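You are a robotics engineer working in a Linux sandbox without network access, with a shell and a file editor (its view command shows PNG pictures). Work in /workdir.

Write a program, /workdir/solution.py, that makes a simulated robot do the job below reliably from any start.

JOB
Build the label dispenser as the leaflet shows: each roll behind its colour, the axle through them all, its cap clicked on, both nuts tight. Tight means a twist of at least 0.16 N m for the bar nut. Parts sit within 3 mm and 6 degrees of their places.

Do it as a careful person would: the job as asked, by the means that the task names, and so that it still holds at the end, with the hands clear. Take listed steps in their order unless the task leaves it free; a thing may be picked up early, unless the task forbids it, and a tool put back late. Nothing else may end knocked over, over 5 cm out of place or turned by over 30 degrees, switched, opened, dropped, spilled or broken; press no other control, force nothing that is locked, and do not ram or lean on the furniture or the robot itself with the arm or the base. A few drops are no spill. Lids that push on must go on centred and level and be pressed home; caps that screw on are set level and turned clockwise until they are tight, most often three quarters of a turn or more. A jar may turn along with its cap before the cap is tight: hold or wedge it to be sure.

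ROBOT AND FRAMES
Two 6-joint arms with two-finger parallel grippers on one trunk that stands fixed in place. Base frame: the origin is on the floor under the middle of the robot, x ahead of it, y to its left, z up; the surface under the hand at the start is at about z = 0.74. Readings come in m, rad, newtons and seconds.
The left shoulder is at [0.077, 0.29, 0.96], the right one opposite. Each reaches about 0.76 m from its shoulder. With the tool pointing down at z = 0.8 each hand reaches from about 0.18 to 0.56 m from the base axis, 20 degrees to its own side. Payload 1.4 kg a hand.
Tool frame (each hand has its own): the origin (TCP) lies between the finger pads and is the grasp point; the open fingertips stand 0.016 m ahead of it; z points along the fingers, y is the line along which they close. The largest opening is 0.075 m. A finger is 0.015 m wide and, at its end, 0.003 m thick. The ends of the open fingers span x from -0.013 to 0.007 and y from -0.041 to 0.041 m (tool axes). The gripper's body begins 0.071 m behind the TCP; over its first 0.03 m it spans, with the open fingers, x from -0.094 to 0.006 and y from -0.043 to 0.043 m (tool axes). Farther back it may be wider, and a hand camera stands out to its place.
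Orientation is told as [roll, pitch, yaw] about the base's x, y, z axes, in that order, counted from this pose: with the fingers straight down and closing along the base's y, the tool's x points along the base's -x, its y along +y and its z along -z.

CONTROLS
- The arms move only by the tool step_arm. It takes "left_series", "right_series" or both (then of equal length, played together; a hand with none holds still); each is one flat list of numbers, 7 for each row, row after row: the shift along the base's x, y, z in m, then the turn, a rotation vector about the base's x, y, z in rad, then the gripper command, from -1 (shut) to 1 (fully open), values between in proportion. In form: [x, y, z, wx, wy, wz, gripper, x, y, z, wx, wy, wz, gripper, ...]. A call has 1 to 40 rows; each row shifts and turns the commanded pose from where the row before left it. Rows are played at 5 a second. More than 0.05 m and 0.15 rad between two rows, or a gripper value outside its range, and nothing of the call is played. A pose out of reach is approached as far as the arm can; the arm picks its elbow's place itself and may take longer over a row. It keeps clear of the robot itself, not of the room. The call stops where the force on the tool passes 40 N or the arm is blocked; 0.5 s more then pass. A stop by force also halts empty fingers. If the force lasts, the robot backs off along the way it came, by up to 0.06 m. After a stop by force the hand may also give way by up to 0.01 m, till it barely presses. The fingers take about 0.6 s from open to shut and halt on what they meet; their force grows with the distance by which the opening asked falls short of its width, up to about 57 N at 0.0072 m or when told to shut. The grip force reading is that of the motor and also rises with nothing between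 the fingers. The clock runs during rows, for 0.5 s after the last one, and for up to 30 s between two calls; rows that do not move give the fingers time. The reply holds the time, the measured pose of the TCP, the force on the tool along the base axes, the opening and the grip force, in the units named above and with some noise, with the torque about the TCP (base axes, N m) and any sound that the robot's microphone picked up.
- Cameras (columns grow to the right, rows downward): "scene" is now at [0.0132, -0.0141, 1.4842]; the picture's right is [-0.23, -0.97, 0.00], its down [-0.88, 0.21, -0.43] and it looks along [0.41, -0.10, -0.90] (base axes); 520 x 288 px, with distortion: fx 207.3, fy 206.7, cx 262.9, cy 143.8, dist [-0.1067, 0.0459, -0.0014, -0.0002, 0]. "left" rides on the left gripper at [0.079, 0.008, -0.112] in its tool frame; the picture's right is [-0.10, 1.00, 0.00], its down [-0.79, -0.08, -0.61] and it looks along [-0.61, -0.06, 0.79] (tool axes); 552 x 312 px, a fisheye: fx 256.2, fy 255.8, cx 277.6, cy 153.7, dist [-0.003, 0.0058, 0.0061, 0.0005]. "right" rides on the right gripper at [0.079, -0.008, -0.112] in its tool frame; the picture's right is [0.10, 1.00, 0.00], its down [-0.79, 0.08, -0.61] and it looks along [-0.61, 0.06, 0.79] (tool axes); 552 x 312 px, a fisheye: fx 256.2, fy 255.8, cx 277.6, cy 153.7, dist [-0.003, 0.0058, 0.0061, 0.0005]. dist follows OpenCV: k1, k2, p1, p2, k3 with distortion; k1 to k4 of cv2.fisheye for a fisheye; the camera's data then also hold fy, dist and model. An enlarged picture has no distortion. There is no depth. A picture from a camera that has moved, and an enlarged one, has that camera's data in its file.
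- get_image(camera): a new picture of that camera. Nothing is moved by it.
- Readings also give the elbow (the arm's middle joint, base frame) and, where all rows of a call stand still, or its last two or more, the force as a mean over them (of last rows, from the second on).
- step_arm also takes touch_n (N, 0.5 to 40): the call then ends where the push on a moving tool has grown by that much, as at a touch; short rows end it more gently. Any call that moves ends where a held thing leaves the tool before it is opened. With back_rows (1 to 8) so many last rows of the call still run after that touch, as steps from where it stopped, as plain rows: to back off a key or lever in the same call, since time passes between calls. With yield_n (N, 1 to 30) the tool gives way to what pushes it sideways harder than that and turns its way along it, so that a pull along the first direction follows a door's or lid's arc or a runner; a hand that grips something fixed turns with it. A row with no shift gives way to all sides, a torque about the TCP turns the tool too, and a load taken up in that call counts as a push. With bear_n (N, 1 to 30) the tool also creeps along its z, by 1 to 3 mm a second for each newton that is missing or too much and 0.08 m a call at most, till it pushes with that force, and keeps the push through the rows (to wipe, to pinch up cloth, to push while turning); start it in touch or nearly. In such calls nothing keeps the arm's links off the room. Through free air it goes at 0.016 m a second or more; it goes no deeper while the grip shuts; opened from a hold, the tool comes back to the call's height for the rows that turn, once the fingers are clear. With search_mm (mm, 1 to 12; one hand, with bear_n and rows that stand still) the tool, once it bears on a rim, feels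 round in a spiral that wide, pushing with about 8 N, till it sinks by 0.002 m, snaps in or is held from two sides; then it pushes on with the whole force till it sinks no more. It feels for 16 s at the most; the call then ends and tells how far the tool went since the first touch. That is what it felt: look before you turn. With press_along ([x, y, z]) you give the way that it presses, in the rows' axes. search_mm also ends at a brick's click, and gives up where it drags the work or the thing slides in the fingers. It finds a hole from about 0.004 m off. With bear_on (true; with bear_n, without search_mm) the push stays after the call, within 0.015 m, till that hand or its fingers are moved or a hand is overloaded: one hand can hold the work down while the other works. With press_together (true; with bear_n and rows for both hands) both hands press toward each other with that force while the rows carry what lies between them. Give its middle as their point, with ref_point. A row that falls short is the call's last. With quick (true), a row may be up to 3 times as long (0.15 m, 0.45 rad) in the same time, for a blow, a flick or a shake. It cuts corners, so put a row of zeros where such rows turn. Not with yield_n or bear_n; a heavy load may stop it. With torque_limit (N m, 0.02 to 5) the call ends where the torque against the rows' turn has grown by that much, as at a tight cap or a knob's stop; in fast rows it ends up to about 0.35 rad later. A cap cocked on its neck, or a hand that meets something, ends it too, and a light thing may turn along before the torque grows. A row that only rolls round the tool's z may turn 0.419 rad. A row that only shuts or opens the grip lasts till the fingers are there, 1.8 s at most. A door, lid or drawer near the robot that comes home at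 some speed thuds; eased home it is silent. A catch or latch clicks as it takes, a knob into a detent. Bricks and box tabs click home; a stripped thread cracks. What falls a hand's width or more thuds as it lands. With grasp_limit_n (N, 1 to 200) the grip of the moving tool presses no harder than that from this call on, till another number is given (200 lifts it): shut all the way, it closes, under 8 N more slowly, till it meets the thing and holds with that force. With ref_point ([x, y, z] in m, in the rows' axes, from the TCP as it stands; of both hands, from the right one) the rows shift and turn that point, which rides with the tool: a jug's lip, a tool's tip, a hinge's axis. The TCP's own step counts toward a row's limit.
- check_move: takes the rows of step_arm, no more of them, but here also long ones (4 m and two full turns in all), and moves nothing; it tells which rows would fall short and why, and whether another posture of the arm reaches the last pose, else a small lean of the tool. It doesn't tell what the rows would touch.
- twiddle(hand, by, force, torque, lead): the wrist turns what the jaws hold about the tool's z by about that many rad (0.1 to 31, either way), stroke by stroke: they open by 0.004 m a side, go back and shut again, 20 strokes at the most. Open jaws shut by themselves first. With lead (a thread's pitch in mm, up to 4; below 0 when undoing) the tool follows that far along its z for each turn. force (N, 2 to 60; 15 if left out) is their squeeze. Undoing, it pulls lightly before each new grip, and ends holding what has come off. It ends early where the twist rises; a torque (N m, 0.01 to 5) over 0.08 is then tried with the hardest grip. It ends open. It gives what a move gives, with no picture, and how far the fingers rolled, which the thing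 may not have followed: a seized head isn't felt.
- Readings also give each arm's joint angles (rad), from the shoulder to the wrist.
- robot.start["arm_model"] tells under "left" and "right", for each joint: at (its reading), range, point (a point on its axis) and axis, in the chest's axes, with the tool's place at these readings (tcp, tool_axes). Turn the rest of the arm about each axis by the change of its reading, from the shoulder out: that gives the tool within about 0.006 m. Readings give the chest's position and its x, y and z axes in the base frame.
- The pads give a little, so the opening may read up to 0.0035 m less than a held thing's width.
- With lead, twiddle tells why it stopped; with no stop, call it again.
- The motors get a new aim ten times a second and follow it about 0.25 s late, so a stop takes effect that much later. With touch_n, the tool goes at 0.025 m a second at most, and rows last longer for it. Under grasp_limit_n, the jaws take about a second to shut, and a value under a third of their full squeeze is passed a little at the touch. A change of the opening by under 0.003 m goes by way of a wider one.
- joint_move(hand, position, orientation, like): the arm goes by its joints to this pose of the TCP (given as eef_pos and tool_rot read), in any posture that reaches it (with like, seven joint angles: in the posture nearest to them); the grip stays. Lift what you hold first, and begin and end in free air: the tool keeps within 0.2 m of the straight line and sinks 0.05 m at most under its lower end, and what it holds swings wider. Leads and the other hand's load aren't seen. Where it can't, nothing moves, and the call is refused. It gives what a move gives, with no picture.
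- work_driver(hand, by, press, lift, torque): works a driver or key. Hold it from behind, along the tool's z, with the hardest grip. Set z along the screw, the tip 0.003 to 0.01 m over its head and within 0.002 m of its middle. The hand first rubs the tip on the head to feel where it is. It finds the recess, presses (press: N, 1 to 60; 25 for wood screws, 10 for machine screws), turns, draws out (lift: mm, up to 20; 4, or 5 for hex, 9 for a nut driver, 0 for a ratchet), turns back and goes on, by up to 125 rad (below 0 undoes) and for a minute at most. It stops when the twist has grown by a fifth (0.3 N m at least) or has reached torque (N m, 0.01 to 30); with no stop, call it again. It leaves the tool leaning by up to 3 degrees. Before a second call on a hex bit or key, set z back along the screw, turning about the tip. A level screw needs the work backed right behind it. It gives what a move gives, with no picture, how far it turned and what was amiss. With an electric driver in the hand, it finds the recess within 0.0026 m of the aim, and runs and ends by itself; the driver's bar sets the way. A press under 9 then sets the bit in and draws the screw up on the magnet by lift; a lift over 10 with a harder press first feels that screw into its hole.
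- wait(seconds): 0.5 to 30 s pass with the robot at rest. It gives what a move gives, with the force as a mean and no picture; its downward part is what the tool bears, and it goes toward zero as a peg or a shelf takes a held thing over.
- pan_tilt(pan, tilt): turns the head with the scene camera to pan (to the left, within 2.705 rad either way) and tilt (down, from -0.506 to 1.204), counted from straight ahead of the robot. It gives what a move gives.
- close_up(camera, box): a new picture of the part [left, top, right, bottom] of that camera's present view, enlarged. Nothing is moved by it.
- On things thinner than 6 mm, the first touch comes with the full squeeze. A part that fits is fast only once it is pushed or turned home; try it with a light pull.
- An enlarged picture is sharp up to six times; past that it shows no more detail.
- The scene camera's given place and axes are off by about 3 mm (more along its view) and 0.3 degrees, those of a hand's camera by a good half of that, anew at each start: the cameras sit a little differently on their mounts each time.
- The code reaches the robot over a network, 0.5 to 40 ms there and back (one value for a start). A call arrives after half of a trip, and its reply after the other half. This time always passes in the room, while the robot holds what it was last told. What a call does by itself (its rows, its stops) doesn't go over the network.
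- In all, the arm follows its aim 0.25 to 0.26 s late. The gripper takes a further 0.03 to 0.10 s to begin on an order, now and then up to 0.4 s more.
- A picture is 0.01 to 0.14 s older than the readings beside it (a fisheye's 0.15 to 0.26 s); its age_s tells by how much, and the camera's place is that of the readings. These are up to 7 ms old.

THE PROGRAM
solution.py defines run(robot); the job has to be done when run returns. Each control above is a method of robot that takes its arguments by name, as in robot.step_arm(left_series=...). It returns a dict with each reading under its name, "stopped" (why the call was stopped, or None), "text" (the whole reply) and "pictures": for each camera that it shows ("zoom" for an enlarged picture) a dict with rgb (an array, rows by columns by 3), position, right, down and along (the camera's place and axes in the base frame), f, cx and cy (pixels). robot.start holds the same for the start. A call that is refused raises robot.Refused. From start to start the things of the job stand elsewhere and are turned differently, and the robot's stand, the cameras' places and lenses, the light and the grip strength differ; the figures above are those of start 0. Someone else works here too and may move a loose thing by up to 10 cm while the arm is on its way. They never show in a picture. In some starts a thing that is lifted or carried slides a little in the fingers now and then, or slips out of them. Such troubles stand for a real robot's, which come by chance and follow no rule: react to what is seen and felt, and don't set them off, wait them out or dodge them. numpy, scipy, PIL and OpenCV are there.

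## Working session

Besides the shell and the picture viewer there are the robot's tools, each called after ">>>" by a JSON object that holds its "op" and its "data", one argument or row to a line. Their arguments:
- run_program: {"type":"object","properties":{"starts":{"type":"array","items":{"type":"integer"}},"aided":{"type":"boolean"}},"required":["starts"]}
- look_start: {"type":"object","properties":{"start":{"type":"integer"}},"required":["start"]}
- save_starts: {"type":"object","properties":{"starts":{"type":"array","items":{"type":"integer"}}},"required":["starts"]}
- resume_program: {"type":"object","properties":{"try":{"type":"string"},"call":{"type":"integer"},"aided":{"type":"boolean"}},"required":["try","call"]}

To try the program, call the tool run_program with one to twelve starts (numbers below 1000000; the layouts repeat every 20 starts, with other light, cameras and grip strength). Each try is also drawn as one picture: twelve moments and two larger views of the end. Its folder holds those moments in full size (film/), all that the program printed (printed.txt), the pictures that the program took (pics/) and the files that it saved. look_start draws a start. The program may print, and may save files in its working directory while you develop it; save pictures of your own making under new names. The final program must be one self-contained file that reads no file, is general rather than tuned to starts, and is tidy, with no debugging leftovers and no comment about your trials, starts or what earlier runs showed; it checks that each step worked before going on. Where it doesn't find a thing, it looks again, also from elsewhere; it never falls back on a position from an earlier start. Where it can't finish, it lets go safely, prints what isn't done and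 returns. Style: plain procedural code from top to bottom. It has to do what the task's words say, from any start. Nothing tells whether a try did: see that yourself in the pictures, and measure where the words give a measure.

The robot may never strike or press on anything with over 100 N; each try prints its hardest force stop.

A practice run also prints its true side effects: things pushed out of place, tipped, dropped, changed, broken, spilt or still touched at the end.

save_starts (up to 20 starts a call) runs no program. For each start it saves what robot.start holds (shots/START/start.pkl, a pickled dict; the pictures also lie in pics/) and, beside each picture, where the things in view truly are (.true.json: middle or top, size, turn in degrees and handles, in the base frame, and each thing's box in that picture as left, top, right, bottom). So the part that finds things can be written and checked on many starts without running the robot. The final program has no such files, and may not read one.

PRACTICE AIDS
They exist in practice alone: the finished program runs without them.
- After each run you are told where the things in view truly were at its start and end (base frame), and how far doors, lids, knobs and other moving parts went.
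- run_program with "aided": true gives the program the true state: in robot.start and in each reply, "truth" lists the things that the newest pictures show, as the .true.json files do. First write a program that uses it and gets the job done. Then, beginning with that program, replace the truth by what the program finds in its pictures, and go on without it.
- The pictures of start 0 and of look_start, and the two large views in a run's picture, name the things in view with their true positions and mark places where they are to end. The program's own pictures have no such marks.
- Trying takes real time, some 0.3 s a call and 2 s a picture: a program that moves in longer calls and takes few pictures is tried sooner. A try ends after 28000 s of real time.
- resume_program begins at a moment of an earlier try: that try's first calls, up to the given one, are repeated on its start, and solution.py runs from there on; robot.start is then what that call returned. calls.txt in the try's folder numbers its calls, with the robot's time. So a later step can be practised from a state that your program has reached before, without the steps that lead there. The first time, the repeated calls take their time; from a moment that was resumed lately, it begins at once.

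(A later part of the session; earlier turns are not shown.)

View /workdir/runs/032_start121/film.png

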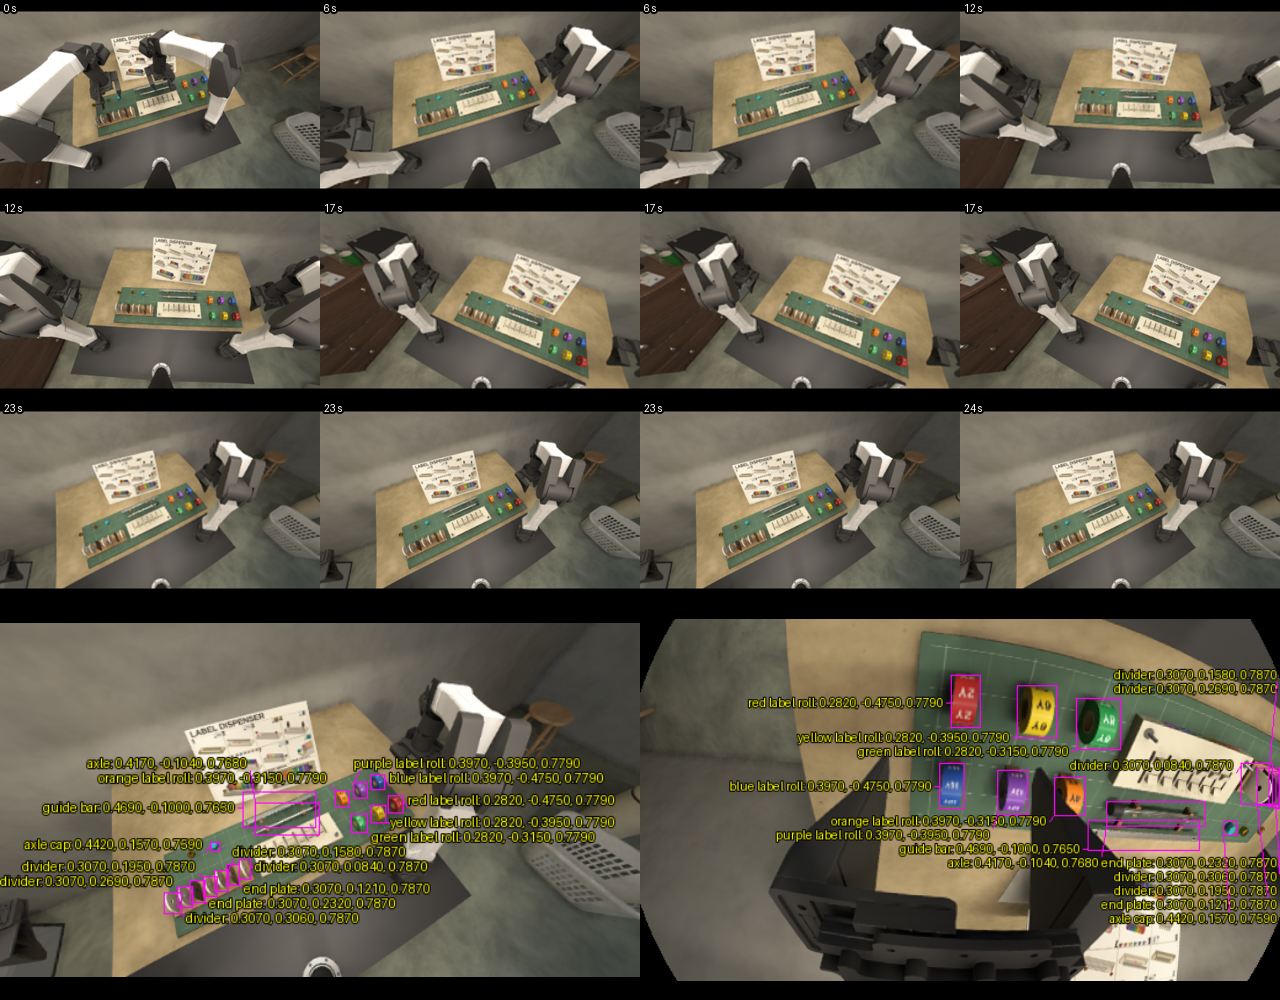

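View /workdir/runs/032_start131/film.png

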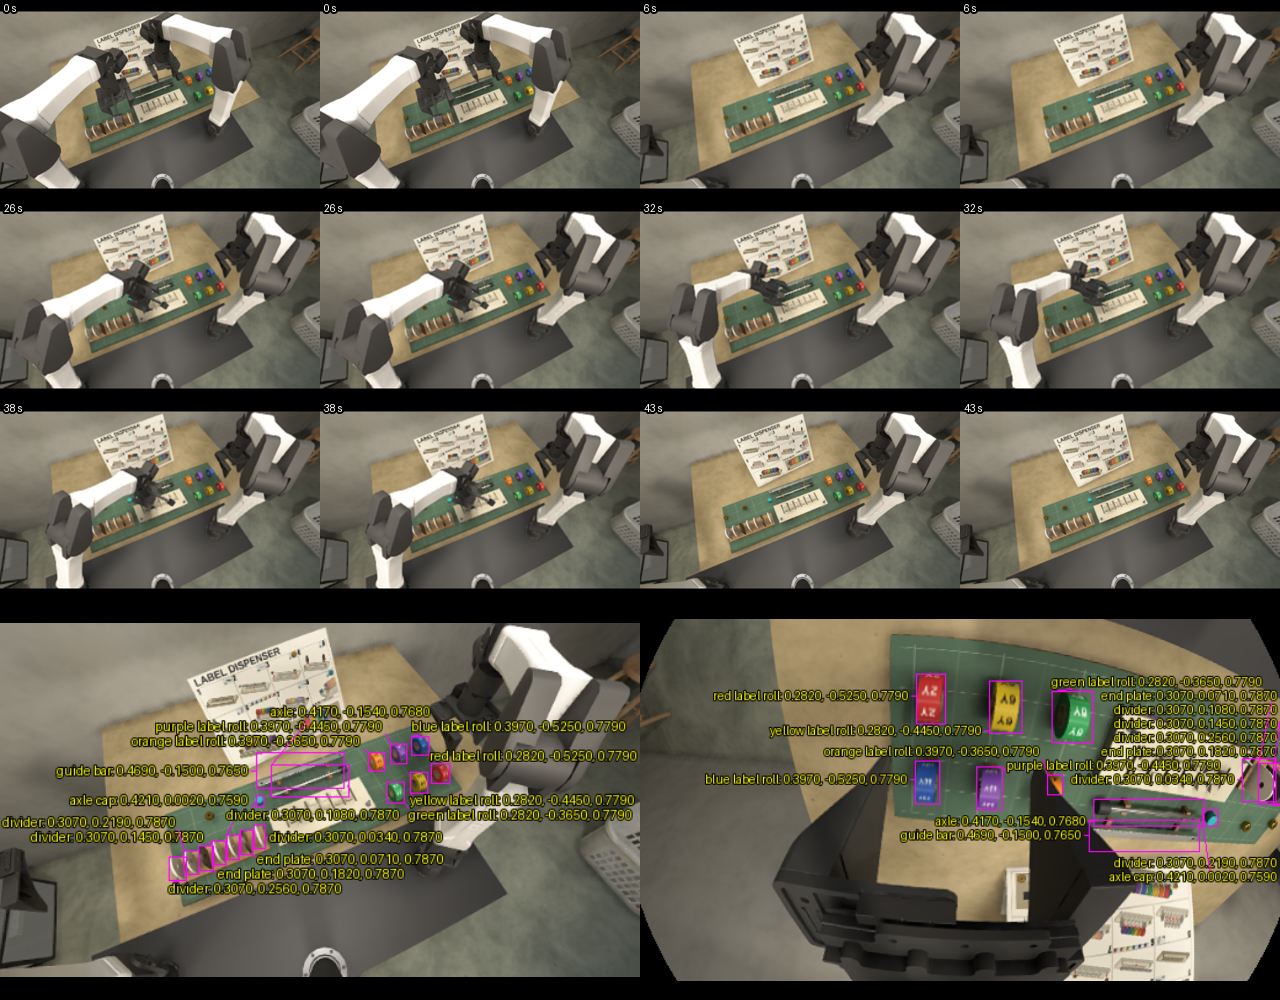

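```bash
cd /workdir; ls; cat src/f_search.py
```

```text
ba1.py
ba2.py
ba3.py
ba4.py
ba5.py
build.py
caps.py
dims.py
dims2.py
dump
e1.py
e10.py
e11.py
e12.py
e13.py
e14.py
e15.py
e16.py
e17.py
e18.py
e19.py
e2.py
e20.py
e3.py
e4.py
e5.py
e6.py
e7.py
e8.py
e9.py
ed1.py
ex.sh
exp1.py
exp10.py
exp11.py
exp12.py
exp13.py
exp14.py
exp15.py
exp2.py
exp3.py
exp4.py
exp5.py
exp6.py
exp7.py
exp8.py
exp9.py
explib.py
fing.py
fits
fm.py
forces.py
fs.py
geo0.py
kv.py
lg.sh
lint.py
meas.py
mont.py
nd.py
nr.py
nr2.py
nr3.py
nv.py
off.py
pics
rect.py
rolls.py
rp.py
runs
shots
slides.py
solution.py
src
src_bak1
src_bak2
src_bak3
src_bak4
src_bak5
src_bak6
src_bak7
src_bak8
src_bak9
src_exp8
start0
t1.py
t10.py
t11.py
t12.py
t13.py
t14.py
t2.py
t20.py
t21.py
t22.py
t23.py
t24.py
t25.py
t26.py
t3.py
t30.py
t31.py
t32.py
t33.py
t34.py
t35.py
t36.py
t37.py
t38.py
t39.py
t4.py
t40.py
t41.py
t42.py
t43.py
t44.py
t45.py
t46.py
t47.py
t5.py
t6.py
t7.py
t8.py
t9.py
tmp


# ---------------------------------------------------------------- finding the parts

TABLE_HEIGHT = 0.745
WORKSPACE = (0.17, 0.69), (-0.64, 0.64)
ROLLS = [f"roll {number}" for number in range(1, 7)]
END_PLATES = ["end plate 1", "end plate 2"]
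DIVIDERS = [f"divider {number}" for number in range(1, 6)]
NUTS = ["nut 1", "nut 2"]
KIT = {"bar": ["bar"], "roll": ROLLS, "cap": ["cap"], "nut": NUTS, "plate": DIVIDERS + END_PLATES, "axle": ["axle"]}
PARTS = [name for names in KIT.values() for name in names]

# Ways to rest: the height over the table and the tilt about the part's x. The first is as the kit is laid out.
RESTS = {"bar": [(0.016, 0), (0.006, 0)], "axle": [(0.019, 0), (0.0085, -0.033)],
         "plate": [(0.046, 0), (PLATE_HALF, np.pi / 2)],
         "roll": [(0.030, 0), (ROLL_RADIUS, 0), (ROLL_HALF, np.pi / 2)],
         "cap": [(CAP_HALF, 0), (0.012, np.pi / 2)],
         "nut": [(0, 0), (NUT_HEIGHT, np.pi), (0.012, np.pi / 2), (0.0055, 0.86)]}
HEADINGS = {"bar": 72, "axle": 72, "plate": 24}

# By how much a part that drops is likely to tumble about its own axes, and how far it may get.
TUMBLES = {"bar": (0.02, 0, 0.05), "axle": (0.02, 0, 0.05), "plate": (0.4, 0.1, 0.2), "roll": (0.5, 0, 0.5),
           "nut": (1.3, 1.3, 0), "cap": (0.5, 0.5, 0)}
SEARCH_RADIUS = 0.05


def colours(view, points):
    """Hue in degrees, saturation and brightness of a view at points of the room."""
    pixels = project(view, apply(inverse(where(view["camera"])), points))
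    return np.moveaxis(view["hsv"][row_and_column(view, pixels)], -1, 0)


def main_hue(hue, saturation, brightness):
    """The hue of the most vivid samples."""
    total = np.sum((saturation ** 2 * brightness) ** 3 * np.exp(1j * np.radians(hue)))
    return np.angle(total, deg=True) % 360


def hue_gap(first, second):
    return np.abs((first - second + 180) % 360 - 180)


def upper_points(kind, rotation):
    """Some points on those faces of a shape that look upward when it is turned this way."""
    points = []
    for corners, planes in zip(SHAPES[kind]["corners"], SHAPES[kind]["planes"]):
        for plane in planes[planes[:, :3] @ rotation[2] > 0.6]:
            face = corners[np.abs(corners @ plane[:3] + plane[3]) < 1e-5]
            points += [share * face + (1 - share) * face.mean(0) for share in (0.45, 0.75)]
    return np.random.default_rng(0).permutation(np.vstack(points))[:40]


def colour_scores(view, name, rotation, places):
    """For many places of a part, how much of its upper side has the part's own colour in a view."""
    kind = FRAMES[name]["kind"]
    points = upper_points(kind, rotation)
    hue, saturation, brightness = colours(view, places[:, None] + points @ rotation.T)
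    grey = (saturation < 0.24) & ((saturation < 0.12) | (hue_gap(hue, 125) > 45))
    if kind == "cap":
        right = (hue_gap(hue, 187) < 20) & (saturation > 0.4)
    elif kind == "nut":
        right = (hue_gap(hue, 40) < 20) & (saturation > 0.6)
    elif kind == "roll":
        gaps = hue_gap(np.arange(361)[:, None], np.array([FRAMES[roll]["hue"] for roll in ROLLS]))
        own = (gaps.argmin(1) == ROLLS.index(name)) & (gaps.min(1) < 25)
        right = own[hue.astype(int)] & (saturation > 0.45)
    elif kind == "axle":
        right = grey & ((brightness < 0.38) | (points[:, 1] > KNOB_LENGTH - AXLE_HALF))
    elif kind == "plate":
        right = grey & ((brightness < 0.5) == (name in END_PLATES))
    elif kind == "bar":
        right = grey
    else:
        right = saturation < 0.33
    return right.mean(1)


def read_labels(view):
    """Notes the colour of the label in front of each roll's place, from left to right."""
    patch = box((BASE_FRONT,), np.linspace(-0.011, 0.011, 23), np.linspace(-0.02, -0.003, 12))
    hues = [main_hue(*colours(view, apply(where("base"), patch + (2.5 - index) * SLOT_PITCH * Y)))
            for index in range(len(ROLLS))]
    for name, hue in zip(ROLLS, hues):
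        FRAMES[name]["hue"] = hue
    return min(hue_gap(*pair) for pair in itertools.combinations(hues, 2)) > 10


def outline_scores(view, name, rotation, places, tolerance):
    """For many places of a part, how much of its outline has an edge within the tolerance."""
    camera = where(view["camera"])
    distance = np.linalg.norm(places.mean(0) - camera[:3, 3])
    cells = np.round(places[:, :2] / (distance / 5)) @ (1, 1000)
    scores = np.zeros(len(places))
    for cell in np.unique(cells):
        middle = places[cells == cell].mean(0)
        points, _, normals = visible_edges(view, name, {view["camera"]: camera, name: pose(middle, rotation)})
        if len(points) > 20:
            some = ROBOT["random"].permutation(len(points))[:80]
            pixels = project(view, apply(inverse(camera), places[cells == cell, None] + points[some] - middle))
            misses = np.square(nearest_edges(view, pixels, normals[some])).sum(2)
            scores[cells == cell] = np.mean(1 / (1 + misses / (tolerance * view["f"] / distance) ** 2), axis=1)
    return scores


def support(points):
    """The height of the base, the board or the table under points of the room."""
    x, y, _ = apply(inverse(where("base")), points).T
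    off_base = (x < BASE_FRONT) | (x > BASE_BACK) | (np.abs(y) > BASE_HALF)
    off_board = (x < BOARD_FRONT) | (x > BOARD_BACK) | (np.abs(y) > BOARD_HALF)
    return where("base")[2, 3] - BASE_HEIGHT * off_base - BOARD_HEIGHT * off_board


def in_blocks(function, points):
    """Applies a function to many points, a few thousand at a time to save memory."""
    return np.concatenate([function(block) for block in np.array_split(points, 1 + len(points) // 3000)])


def sightings(views, name, area, rests, step):
    """Scores and likely poses of a part in an area (xs, ys), given the (height, rotation) it may rest in."""
    grid = np.stack(np.meshgrid(*[np.arange(*limits, step) for limits in area], 0), -1)
    ground = grid.reshape(-1, 3)
    ground[:, 2] = TABLE_HEIGHT if name == "base" else support(ground)
    robot = {other: place for other, place in all_poses(BELIEF["mean"]).items()
             if other.startswith(HANDS) or "camera" in other}
    clear = np.all([inside(view, project(view, apply(inverse(robot[view["camera"]]), ground)))
                    for view in views[:2]], 0)
    clear[clear] = in_blocks(lambda block: unhidden(views[0]["camera"], block, robot), ground[clear])
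    found = []
    for height, rotation in rests:
        places, scores = ground + height * Z, np.zeros(len(ground))
        for view in views:
            colour = in_blocks(lambda block: colour_scores(view, name, rotation, block), places[clear])
            scores[clear] += 0.25 * colour / len(views)
        likely = scores > 0.08
        if likely.any():
            scores[likely] += np.mean([outline_scores(view, name, rotation, places[likely], 0.7 * step)
                                       for view in views], 0)
            peaks = scores == cv2.dilate(scores.reshape(grid.shape[:2]), np.ones((7, 7))).ravel()
            found += [(scores[k], pose(places[k], rotation)) for k in np.flatnonzero(peaks & (scores > 0.5))]
    return found


def pokes(kind, other_kind, relative, margin):
    """Whether a point of one shape, posed on another shape, lies in that one."""
    points = apply(relative, SHAPES[kind]["points"])
    return any(((points @ planes[:, :3].T + planes[:, 3]).max(1) < margin).any()
               for planes in SHAPES[other_kind]["planes"])


def obstacles(name):
    """Kind and pose of all known things but the named one."""
    return [(entry["kind"], where(other)) for other, entry in FRAMES.items()
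            if other != name and entry["kind"] in OBSTACLES and not entry["lost"]]


def is_taken(name, place, things):
    """Whether the core of a part at a pose would lie in one of the things."""
    kind = FRAMES[name]["kind"]
    core = place @ pose(0.55 * SHAPES[kind]["points"].mean(0), 0.45 * np.eye(3))
    return any(pokes(kind, other_kind, inverse(other) @ core, 0.001) for other_kind, other in things)


def has_room(name, things):
    """Whether a fitted part lies neither in the ground nor in one of the things."""
    corners = corners_of(name)
    return corners[:, 2].min() > support(corners).min() - 0.004 and not is_taken(name, where(name), things)


def shows_well(views, name):
    """Whether the views show enough of a part's outline for a fit to count."""
    poses = all_poses(BELIEF["mean"])
    return sum(len(visible_edges(view, name, poses)[0]) for view in views) > 12 * len(views) ** 2


def shortlist(name, candidates, things, count):
    """The poses of the best (score, pose) candidates that differ from each other and lie in none of the things."""
    tried, chosen = [], []
    for _, place in sorted(candidates, key=lambda entry: -entry[0]):
        if len(chosen) == count or len(tried) == 200:
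            break
        if all(np.linalg.norm((place - other)[:3] * (0.015, 0.015, 0.015, 1)) > 0.005 for other in tried):
            tried.append(place)
            chosen += [] if is_taken(name, place, things) else [place]
    return chosen


def confirm(views, name, candidates, spread, least, seats=()):
    """Of some seats and the best (score, pose) candidates, fits a part where outline and colour match best."""
    fitted, things = [], obstacles(name)
    for index, candidate in enumerate([*seats, *shortlist(name, candidates, things, 10 * len(views))]):
        set_frame(name, "room", candidate, spread)
        before = dict(BELIEF)
        share = fit(name, views, least)
        if share and shows_well(views, name):
            colour = max(colour_scores(view, name, where(name)[:3, :3], where(name)[None, :3, 3])[0] for view in views)
            if index < len(seats) or colour > 0.45 and (name == "base" or has_room(name, things)):
                fitted.append((share + 0.25 * colour, where(name)))
        BELIEF.update(before)
    score, best = max(fitted, key=lambda entry: entry[0], default=(0, where(name)))
    set_frame(name, "room", best, spread)
    FRAMES[name]["lost"] = not (score and fit(name, views, least))
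    return not FRAMES[name]["lost"]


def locate_base(view):
    rests = [(BASE_HEIGHT, turn(yaw * Z)) for yaw in np.arange(-10, 11) * 0.05]
    candidates = sightings([view], "base", ((0.25, 0.55), (-0.3, 0.3)), rests, 0.005)
    return confirm([view], "base", candidates, [0.005, 0.005, 0.01, 1e-4, 1e-4, 0.03], 0.85)


def level_rests(kind, anyhow):
    """Heights and rotations in which a part rests on level ground: as the kit is laid out, or else anyhow."""
    rests = []
    for height, tilt in RESTS[kind] if anyhow else RESTS[kind][:1]:
        same_all_round = kind in ("nut", "cap") and tilt in (0, np.pi) or kind == "roll" and tilt
        count = 1 if same_all_round else HEADINGS.get(kind, 16) if anyhow else 1 + (kind == "axle")
        rests += [(height, where("base")[:3, :3] @ spin[:3, :3] @ turn(tilt * X)) for spin in spins(Z, count)]
    return rests


def locate(view, name, anyhow=False):
    """Searches a wide view for a part that rests as the kit is laid out, or else anyhow and anywhere."""
    kind, base = FRAMES[name]["kind"], where("base")
    board = apply(base, SHAPES["board"]["points"])[:, :2]
    area = WORKSPACE if anyhow or kind in ("nut", "cap") else np.c_[board.min(0), board.max(0)]
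    candidates = [(score, place) for score, place in sightings([view], name, area, level_rests(kind, anyhow), 0.0025)
                  if anyhow or support(place[:3, 3]) < base[2, 3]]
    return confirm([view], name, candidates, [0.003, 0.003, 0.002, 0.01, 0.01, 0.08 if anyhow else 0.01], 0.5)


def locate_near(views, name, near, seats):
    """Searches close views for a part at some seats, or round a pose however it may have tumbled there."""
    kind = FRAMES[name]["kind"]
    rests, upright = level_rests(kind, True), turn(np.arctan2(-near[0, 1], near[1, 1]) * Z)
    for tumble in ROBOT["random"].normal(size=(120, 3)) * TUMBLES[kind]:
        rotation = upright @ turn(tumble)
        rests += [(raised - (SHAPES[kind]["points"] @ rotation[2]).min(), rotation)
                  for raised in np.arange(6) * 0.0035]
    candidates = sightings(views, name, near[:2, 3:] + (-SEARCH_RADIUS, SEARCH_RADIUS), rests, 0.003)
    spread = np.r_[[0.003] * 3, np.clip(np.array(TUMBLES[kind]) / 3, 0.02, 0.15)]
    return confirm(views, name, candidates, spread, 0.6, seats)
```

```bash
cd /workdir; cat src/h_handling.py | sed -n 1,260p; cat off.py; cat t47.py
```

```text
# ---------------------------------------------------------------- travelling and looking

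def hang(hand, rotation):
    """How far the hand, with what it holds, reaches below its tool point when turned this way."""
    names = [name for name, entry in FRAMES.items() if entry["parent"] == hand]
    points = apply(inverse(where(hand)), np.vstack([corners_of(name) for name in names]))
    return -(points @ rotation[2]).min()


def lifted(hand, goal):
    """The pose over a goal in which the hand clears everything on the table, leaning if it must to reach."""
    axis = unit(np.cross(goal[:3, 3] - ARMS[hand]["points"][0], Z))
    for lean in (0, 0.1, 0.2, 0.35):
        rotation = turn(lean * axis) @ goal[:3, :3]
        height = where("base")[2, 3] + TRAVEL_HEIGHT + hang(hand, rotation)
        over = pose((*goal[:2, 3], max(height, goal[2, 3])), rotation)
        if reading_for(hand, over)[2] > 0.03:
            break
    return over


def rise(hand):
    height = lifted(hand, where(hand))[2, 3] - where(hand)[2, 3]
    if height > 0.005:
        shift_hand(hand, height * Z, 0.015)


def travel(hand, goal):
    """Takes the hand up and across to the travelling height over a goal, the other one out of the way."""
    other = OTHER[hand]
    rise(hand)
    way = np.linspace(where(hand)[:3, 3], lifted(hand, goal)[:3, 3], 10)
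    if not ARMS[other]["holds"] and np.linalg.norm(way - where(other)[:3, 3], axis=1).min() < 0.24:
        rise(other)
        move(other, PARK[other], 0.035)
    move(hand, lifted(hand, goal), 0.025 if ARMS[hand]["holds"] else 0.035)


def viewpoint(hand, target, distance, heading, slope):
    """A pose within reach from which the hand's camera sees a point, about in the direction given."""
    mount, options = FRAMES[hand + " camera"]["local"], []
    for swing, steeper in itertools.product(np.arange(-5, 6) * 0.3, (0, -0.25, 0.25)):
        direction = turn((heading + swing) * Z) @ turn((slope + steeper) * Y) @ X
        for yaw, aside in itertools.product(np.arange(-4, 5) * 0.4, (0, -0.5, 0.5)):
            sight = downward(yaw) @ mount[:3, :3] @ (aside, -0.28, 1)
            lean = shortest_turn(sight, direction)
            rotation = turn(lean) @ downward(yaw)
            goal = pose(target - distance * direction - rotation @ mount[:3, 3], rotation)
            options.append((abs(swing) + abs(steeper) + 0.5 * abs(aside) + 0.7 * lean @ lean, [goal], goal))
    goal = easiest(hand, options, lambda goal: not collides(hand, lifted(hand, goal), MAX_OPENING, None))[1]
    if goal is None:
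        raise Trouble(f"the {hand} camera cannot be brought into place")
    return lifted(hand, goal)


def observe(camera, name):
    """Looks at a part that may have been shifted a little; tells whether it was found."""
    view = look(camera, corners_of(name), 0.012 + 2 * doubt(name, camera + " camera"))
    tilt = 0.06 if FRAMES[name]["kind"] in ("nut", "cap") else 0.01
    return refit(name, [view], np.diag([0.002, 0.002, 0.001, tilt, tilt, 0.03]), (0.3, 1, 3))


def observe_base(camera, least=0.5):
    return fit("base", [look(camera, corners_of("base"), 0.005 + 2 * doubt("base", camera + " camera"))], least)


def park():
    """Takes the empty hands out of the way."""
    for hand in HANDS:
        if not ARMS[hand]["holds"] and np.linalg.norm(difference(PARK[hand], where(hand))[:3]) > 0.05:
            travel(hand, PARK[hand])


def calibrate(hand):
    """Finds the arm's errors by looking at the base, and the camera's by looking at the fingers."""
    found = 0
    for heading, distance in ((0, 0.29), (1.2, 0.24), (-1.2, 0.24), (0.5, 0.33), (-0.5, 0.33), (0, 0.24)):
        if found < 3:
            travel(hand, viewpoint(hand, where("base")[:3, 3], distance, heading, 1.1))
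            found += observe_base(hand, 0.85) > 0
    if found < 2:
        raise Trouble(f"the {hand} camera does not find the base")
    view = look(hand, apply(where(hand), box((0,), (-0.045, 0.045), (-0.03, 0.016))), 0.004)
    for side in (-1, 1):
        fit(f"{hand} finger {side}", [view])


def turn_head(point):
    """Aims the scene camera at a point."""
    x, y, z = point - where("scene camera")[:3, 3]
    tilt = min(np.arctan2(-z, np.hypot(x, y)), 1.2)
    note_readings(ROBOT["robot"].pan_tilt(pan=float(np.arctan2(y, x)), tilt=float(tilt)))
    picture = ROBOT["robot"].get_image(camera="scene")["pictures"]["scene"]
    set_frame("scene camera", "room", camera_pose(picture), SCENE_CAMERA_ERROR)


def survey():
    """Finds the base, reads its labels, finds the parts and calibrates both arms."""
    set_frame("base", "room", pose(TABLE_HEIGHT * Z), np.zeros(6), "base")
    for kind, names in KIT.items():
        for name in names:
            set_frame(name, "room", pose(), np.zeros(6), kind)
            FRAMES[name].update({"lost": True, "grips used": [], "picked from": []})
    park()
    for aim in (None, (0.4, 0, TABLE_HEIGHT), (0.45, 0.2, TABLE_HEIGHT), (0.45, -0.2, TABLE_HEIGHT)):
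        if aim:
            turn_head(aim)
        view = overview(box(*WORKSPACE, (TABLE_HEIGHT, TABLE_HEIGHT + 0.075)))
        if locate_base(view):
            break
    else:
        set_frame("base", "room", pose(TABLE_HEIGHT * Z), np.zeros(6))
        raise Trouble("the base is not to be seen")
    set_frame("leaflet", "base", pose(), np.zeros(6), "leaflet")
    legible = read_labels(view)
    for name in PARTS:
        stand = FRAMES[name]["kind"] + " stand"
        if (legible or name not in ROLLS) and locate(view, name) and stand in SHAPES:
            ROBOT["stands"].append((stand, where(name, "base")))
    for hand in HANDS:
        calibrate(hand)
        if not legible:
            travel(hand, viewpoint(hand, apply(where("base"), BASE_FRONT * X), 0.22, 0, 0.9))
            legible = read_labels(look(hand, corners_of("base")))
    if not legible:
        raise Trouble("the labels on the base cannot be read")


def bring_camera(spot, distance, heading, slope):
    """Takes the camera of the nearest empty hand to where it sees a spot; tells the hand."""
    side = spot[1] - 0.25 * np.sin(heading)
    hand = min(HANDS, key=lambda hand: abs(side - PARK[hand][1, 3]) + 2 * bool(ARMS[hand]["holds"]))
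    if not ARMS[hand]["holds"]:
        ARMS[hand]["opening"] = MAX_OPENING
    travel(hand, viewpoint(hand, spot, distance, heading, slope))
    observe_base(hand)
    return hand


def wide_views():
    """Views of the table: from the head, then from the hands' cameras."""
    park()
    yield overview(box(*WORKSPACE, (TABLE_HEIGHT, TABLE_HEIGHT + 0.075)))
    for y, heading in itertools.product((0.3, 0, -0.3), (0.8, -0.8)):
        spot = apply(where("base"), (0.05, y, 0))
        yield look(bring_camera(spot, 0.3, heading, 1.2), spot + box((-0.17, 0.17), (-0.17, 0.17), (0,)), 0)


def inspect(name, near, seats):
    """Searches for a part round a pose, in two close views from different sides and one from the head."""
    spot, views = np.r_[near[:2, 3], support(near[:3, 3]) + 0.02], []
    around = apply(pose(spot, near[:3, :3]), SHAPES[FRAMES[name]["kind"]]["points"])
    FRAMES[name]["lost"] = True
    if spot[0] < WORKSPACE[0][0]:
        return False
    for heading in ROBOT["random"].uniform(-0.3, 0.3) + np.array([-0.8, 0.8]):
        hand = bring_camera(spot, 0.2 + 0.4 * np.ptp(around, axis=0).max(), heading, 1.1)
        views.append(keep_view(look(hand, around, 0.8 * SEARCH_RADIUS), hand, f"camera of view {len(views)}"))
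    park()
    views.append(look("scene", around, SEARCH_RADIUS))
    return locate_near(views, name, near, [where("base") @ seat for seat in seats])


def free(seats):
    """The seats that no part takes up."""
    places = [where(name, "base")[:3, 3] for name in PARTS if name not in ("bar", "axle") and not FRAMES[name]["lost"]]
    return [seat for seat in seats if all(np.linalg.norm(place - seat[:3, 3]) > 0.012 for place in places)]


def find(name, seats=()):
    """Searches for a lost part where it was and at the seats that it might have dropped into, then all over."""
    last, seats = where(name), [*seats, *free(FRAMES[name]["picked from"][-1:])]
    if inspect(name, last, seats):
        return
    for view in wide_views():
        if locate(view, name, anyhow=True) and inspect(name, where(name), seats):
            return
    set_frame(name, "room", last, np.zeros(6))
    FRAMES[name]["lost"] = True
    raise Trouble(f"the {name} is nowhere to be seen")


def watch(hand):
    """Brings an idle hand's camera to its own side of the base, to look along the row of slots."""
    goal = viewpoint(hand, apply(where("base"), 0.04 * Z), 0.43, 1.5 if hand == "right" else -1.5, 0.45)
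    if not ARMS[hand]["holds"] and np.linalg.norm(difference(goal, where(hand))[:3]) > 0.02:
        ARMS[hand]["opening"] = MAX_OPENING
        travel(hand, goal)
        observe_base(hand)


def steer(hand, goal, check, tolerance, tries=4):
    """Looks and corrects till the tool is at the pose that goal() gives; returns the miss."""
    for attempt in range(tries + 1):
        check()
        error = difference(goal(), where(hand))
        miss = max(np.linalg.norm(error[:2]), abs(error[2]) / 2, 0.04 * np.linalg.norm(error[3:]))
        if miss < tolerance or attempt == tries:
            return miss
        nudge(hand, goal())


# ---------------------------------------------------------------- picking and placing

# The height over its seat at which a part first meets the dispenser.
ENTRY = {"bar": STUD_HEIGHT - WASHER_HEIGHT, "plate": SLOT_DEPTH, "roll": PLATE_RADIUS + ROLL_RADIUS,
         "nut": 0.003, "cap": 0.003}


def take(name, plan):
    """Grips a part as planned."""
    hand = plan["hand"]
    symmetry = inverse(where(name)) @ plan["start"]

    def over(height):
        return shifted(where(name) @ symmetry @ plan["grip"], height * Z)

    def check():
        if not observe(hand, name):
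            FRAMES[name]["lost"] = True
            raise Trouble(f"the {name} is not where it was")

    ARMS[hand]["opening"] = min(plan["width"] + CLEARANCE, MAX_OPENING)
    travel(hand, over(0))
    check()
    FRAMES[name]["grips used"].append((hand, plan["grip"]))
    if "cost" in plan and collides(hand, over(0), plan["width"] + CLEARANCE / 2, name):
        raise Trouble(f"the {name} needs another grip")
    move(hand, over(0.03), 0.02)
    steer(hand, lambda: over(0.03), check, 0.003)
    nudge(hand, over(0), 0.01)
    steer(hand, lambda: over(0), lambda: observe(hand, name), 0.0015, 2)
    ARMS[hand].update(plan=plan, picked=where(hand))
    FRAMES[name]["picked from"].append(where(name, "base"))
    x, _, z, _, pitch, _ = difference(inverse(where(hand)) @ over(0), pose())
    grasp(hand, name, plan["width"], pose((x, 0, z), turn(pitch * Y)) @ inverse(plan["grip"]))


def tool_for(hand, seat, height=0.0):
    """The tool pose that puts the held part at a height over a seat on the base."""
    return where("base") @ shifted(seat, height * Z) @ where(hand, ARMS[hand]["holds"])


def slides(hand):
    """The twists, in the held part's axes, by which it may slide a millimetre or turn between the pads."""
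    across, closing, along, point = where(hand, ARMS[hand]["holds"])[:3].T
    angle = 0.004 if ARMS[hand]["holds"] == "axle" and is_threaded() else 0.04
    return np.array([np.r_[0.001 * across, 0, 0, 0], np.r_[0.001 * along, 0, 0, 0],
                     angle * np.r_[np.cross(point, closing), closing]])


def fit_held(hand, views, slide):
    """Finds the held part in the views, allowing for more and more of a slide (in millimetres)."""
    if not refit(ARMS[hand]["holds"], views, slides(hand), (slide, 3 + slide, 9), 0.45):
        raise Trouble(f"the {ARMS[hand]['holds']} is not seen between the fingers")


def side_views(hand, name):
# offline harness: load library + snapshot + tiles
import pickle,glob,sys,time,os
import numpy as np
for p in sorted(glob.glob('/workdir/src/[a-z]_*.py')): exec(open(p).read())
from mont import mont
np.set_printoptions(precision=2,suppress=True,linewidth=200)
def log(*a): print(*a)
def mm(v):
    v=np.asarray(v,float); return np.r_[v[:3]*1e3,np.degrees(v[3:])].round(2)
def pm(T): return mm(difference(T,pose()))
def load(run,tag):
    a=pickle.load(open(f'/workdir/runs/{run}/snap_{tag}.pkl','rb'))
    for t,v in zip((ROBOT,ARMS,FRAMES,BELIEF),a): t.clear(); t.update(v)
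def asview(v): return prepare(v['camera'].split()[0],dict(rgb=v['rgb'],f=v['f'],cx=v['centre'][0],cy=v['centre'][1]))

_load=load
def load(run,tag):
    _load(run,tag)
    for a in ARMS.values():
        if 'shoulder' not in a: a['shoulder']=new_states(np.zeros(6))
    for e in FRAMES.values(): e['grips used']=[]
def put_arm(h,goal):
    r,ang,room=reading_for(h,goal); ARMS[h].update(read=r,angles=ang)
def tiles_of(run):
    import json
    out=[]
    for f in sorted(glob.glob(f'/workdir/runs/{run}/pics/*_zoom.png'),key=lambda f:int(f.split('/')[-1].split('_')[0])):
        j=json.load(open(f[:-4]+'.json'))
        if j['position'][2]<1.3: break
        out.append(dict(rgb=cv2.imread(f)[...,::-1].copy(),f=j['f'],cx=j['cx'],cy=j['cy']))
    return out
def draw(view,name,im=None,up=1):
    poses=all_poses(BELIEF['mean'])
    px,n,_=expected_edges(view,name,poses)
    o=fine_edges(view,px,n,2) if len(px) else []
    if im is None: im=cv2.resize(np.ascontiguousarray(view['rgb'][...,::-1]),None,fx=up,fy=up,interpolation=cv2.INTER_CUBIC)
    for (u,v),d in zip(px,o): cv2.circle(im,(int((u+.5)*up*16-8),int((v+.5)*up*16-8)),16,(0,255,0) if abs(d)<1 else (0,0,255),-1,cv2.LINE_AA,4)
    return im,px
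# replay the survey's search on stored tiles
import sys
exec(open('/workdir/off.py').read())
for run in sys.argv[1:]:
    load(run,'s0'); old={n:where(n,'base') for n in PARTS}; b0=where('base')
    for h in HANDS: put_arm(h,PARK[h])
    view=stitch(tiles_of(run),box(*WORKSPACE,(TABLE_HEIGHT,TABLE_HEIGHT+0.075)))
    for n in PARTS: FRAMES[n]['lost']=True
    FRAMES.pop('leaflet'); t=time.time()
    ok=locate_base(view); set_frame("leaflet", "base", pose(), np.zeros(6), "leaflet")
    r=[locate(view,n) for n in PARTS]
    d=[min(np.linalg.norm(where(n,'base')[:3,3]-old[m][:3,3]) for m in PARTS if m[:3]==n[:3] and (n[:4]!='roll' or m==n))*1e3 for n in PARTS]
    print(run,ok,all(r),mm(difference(where('base'),b0))[:3],np.round(d).astype(int),round(time.time()-t),flush=True)
```

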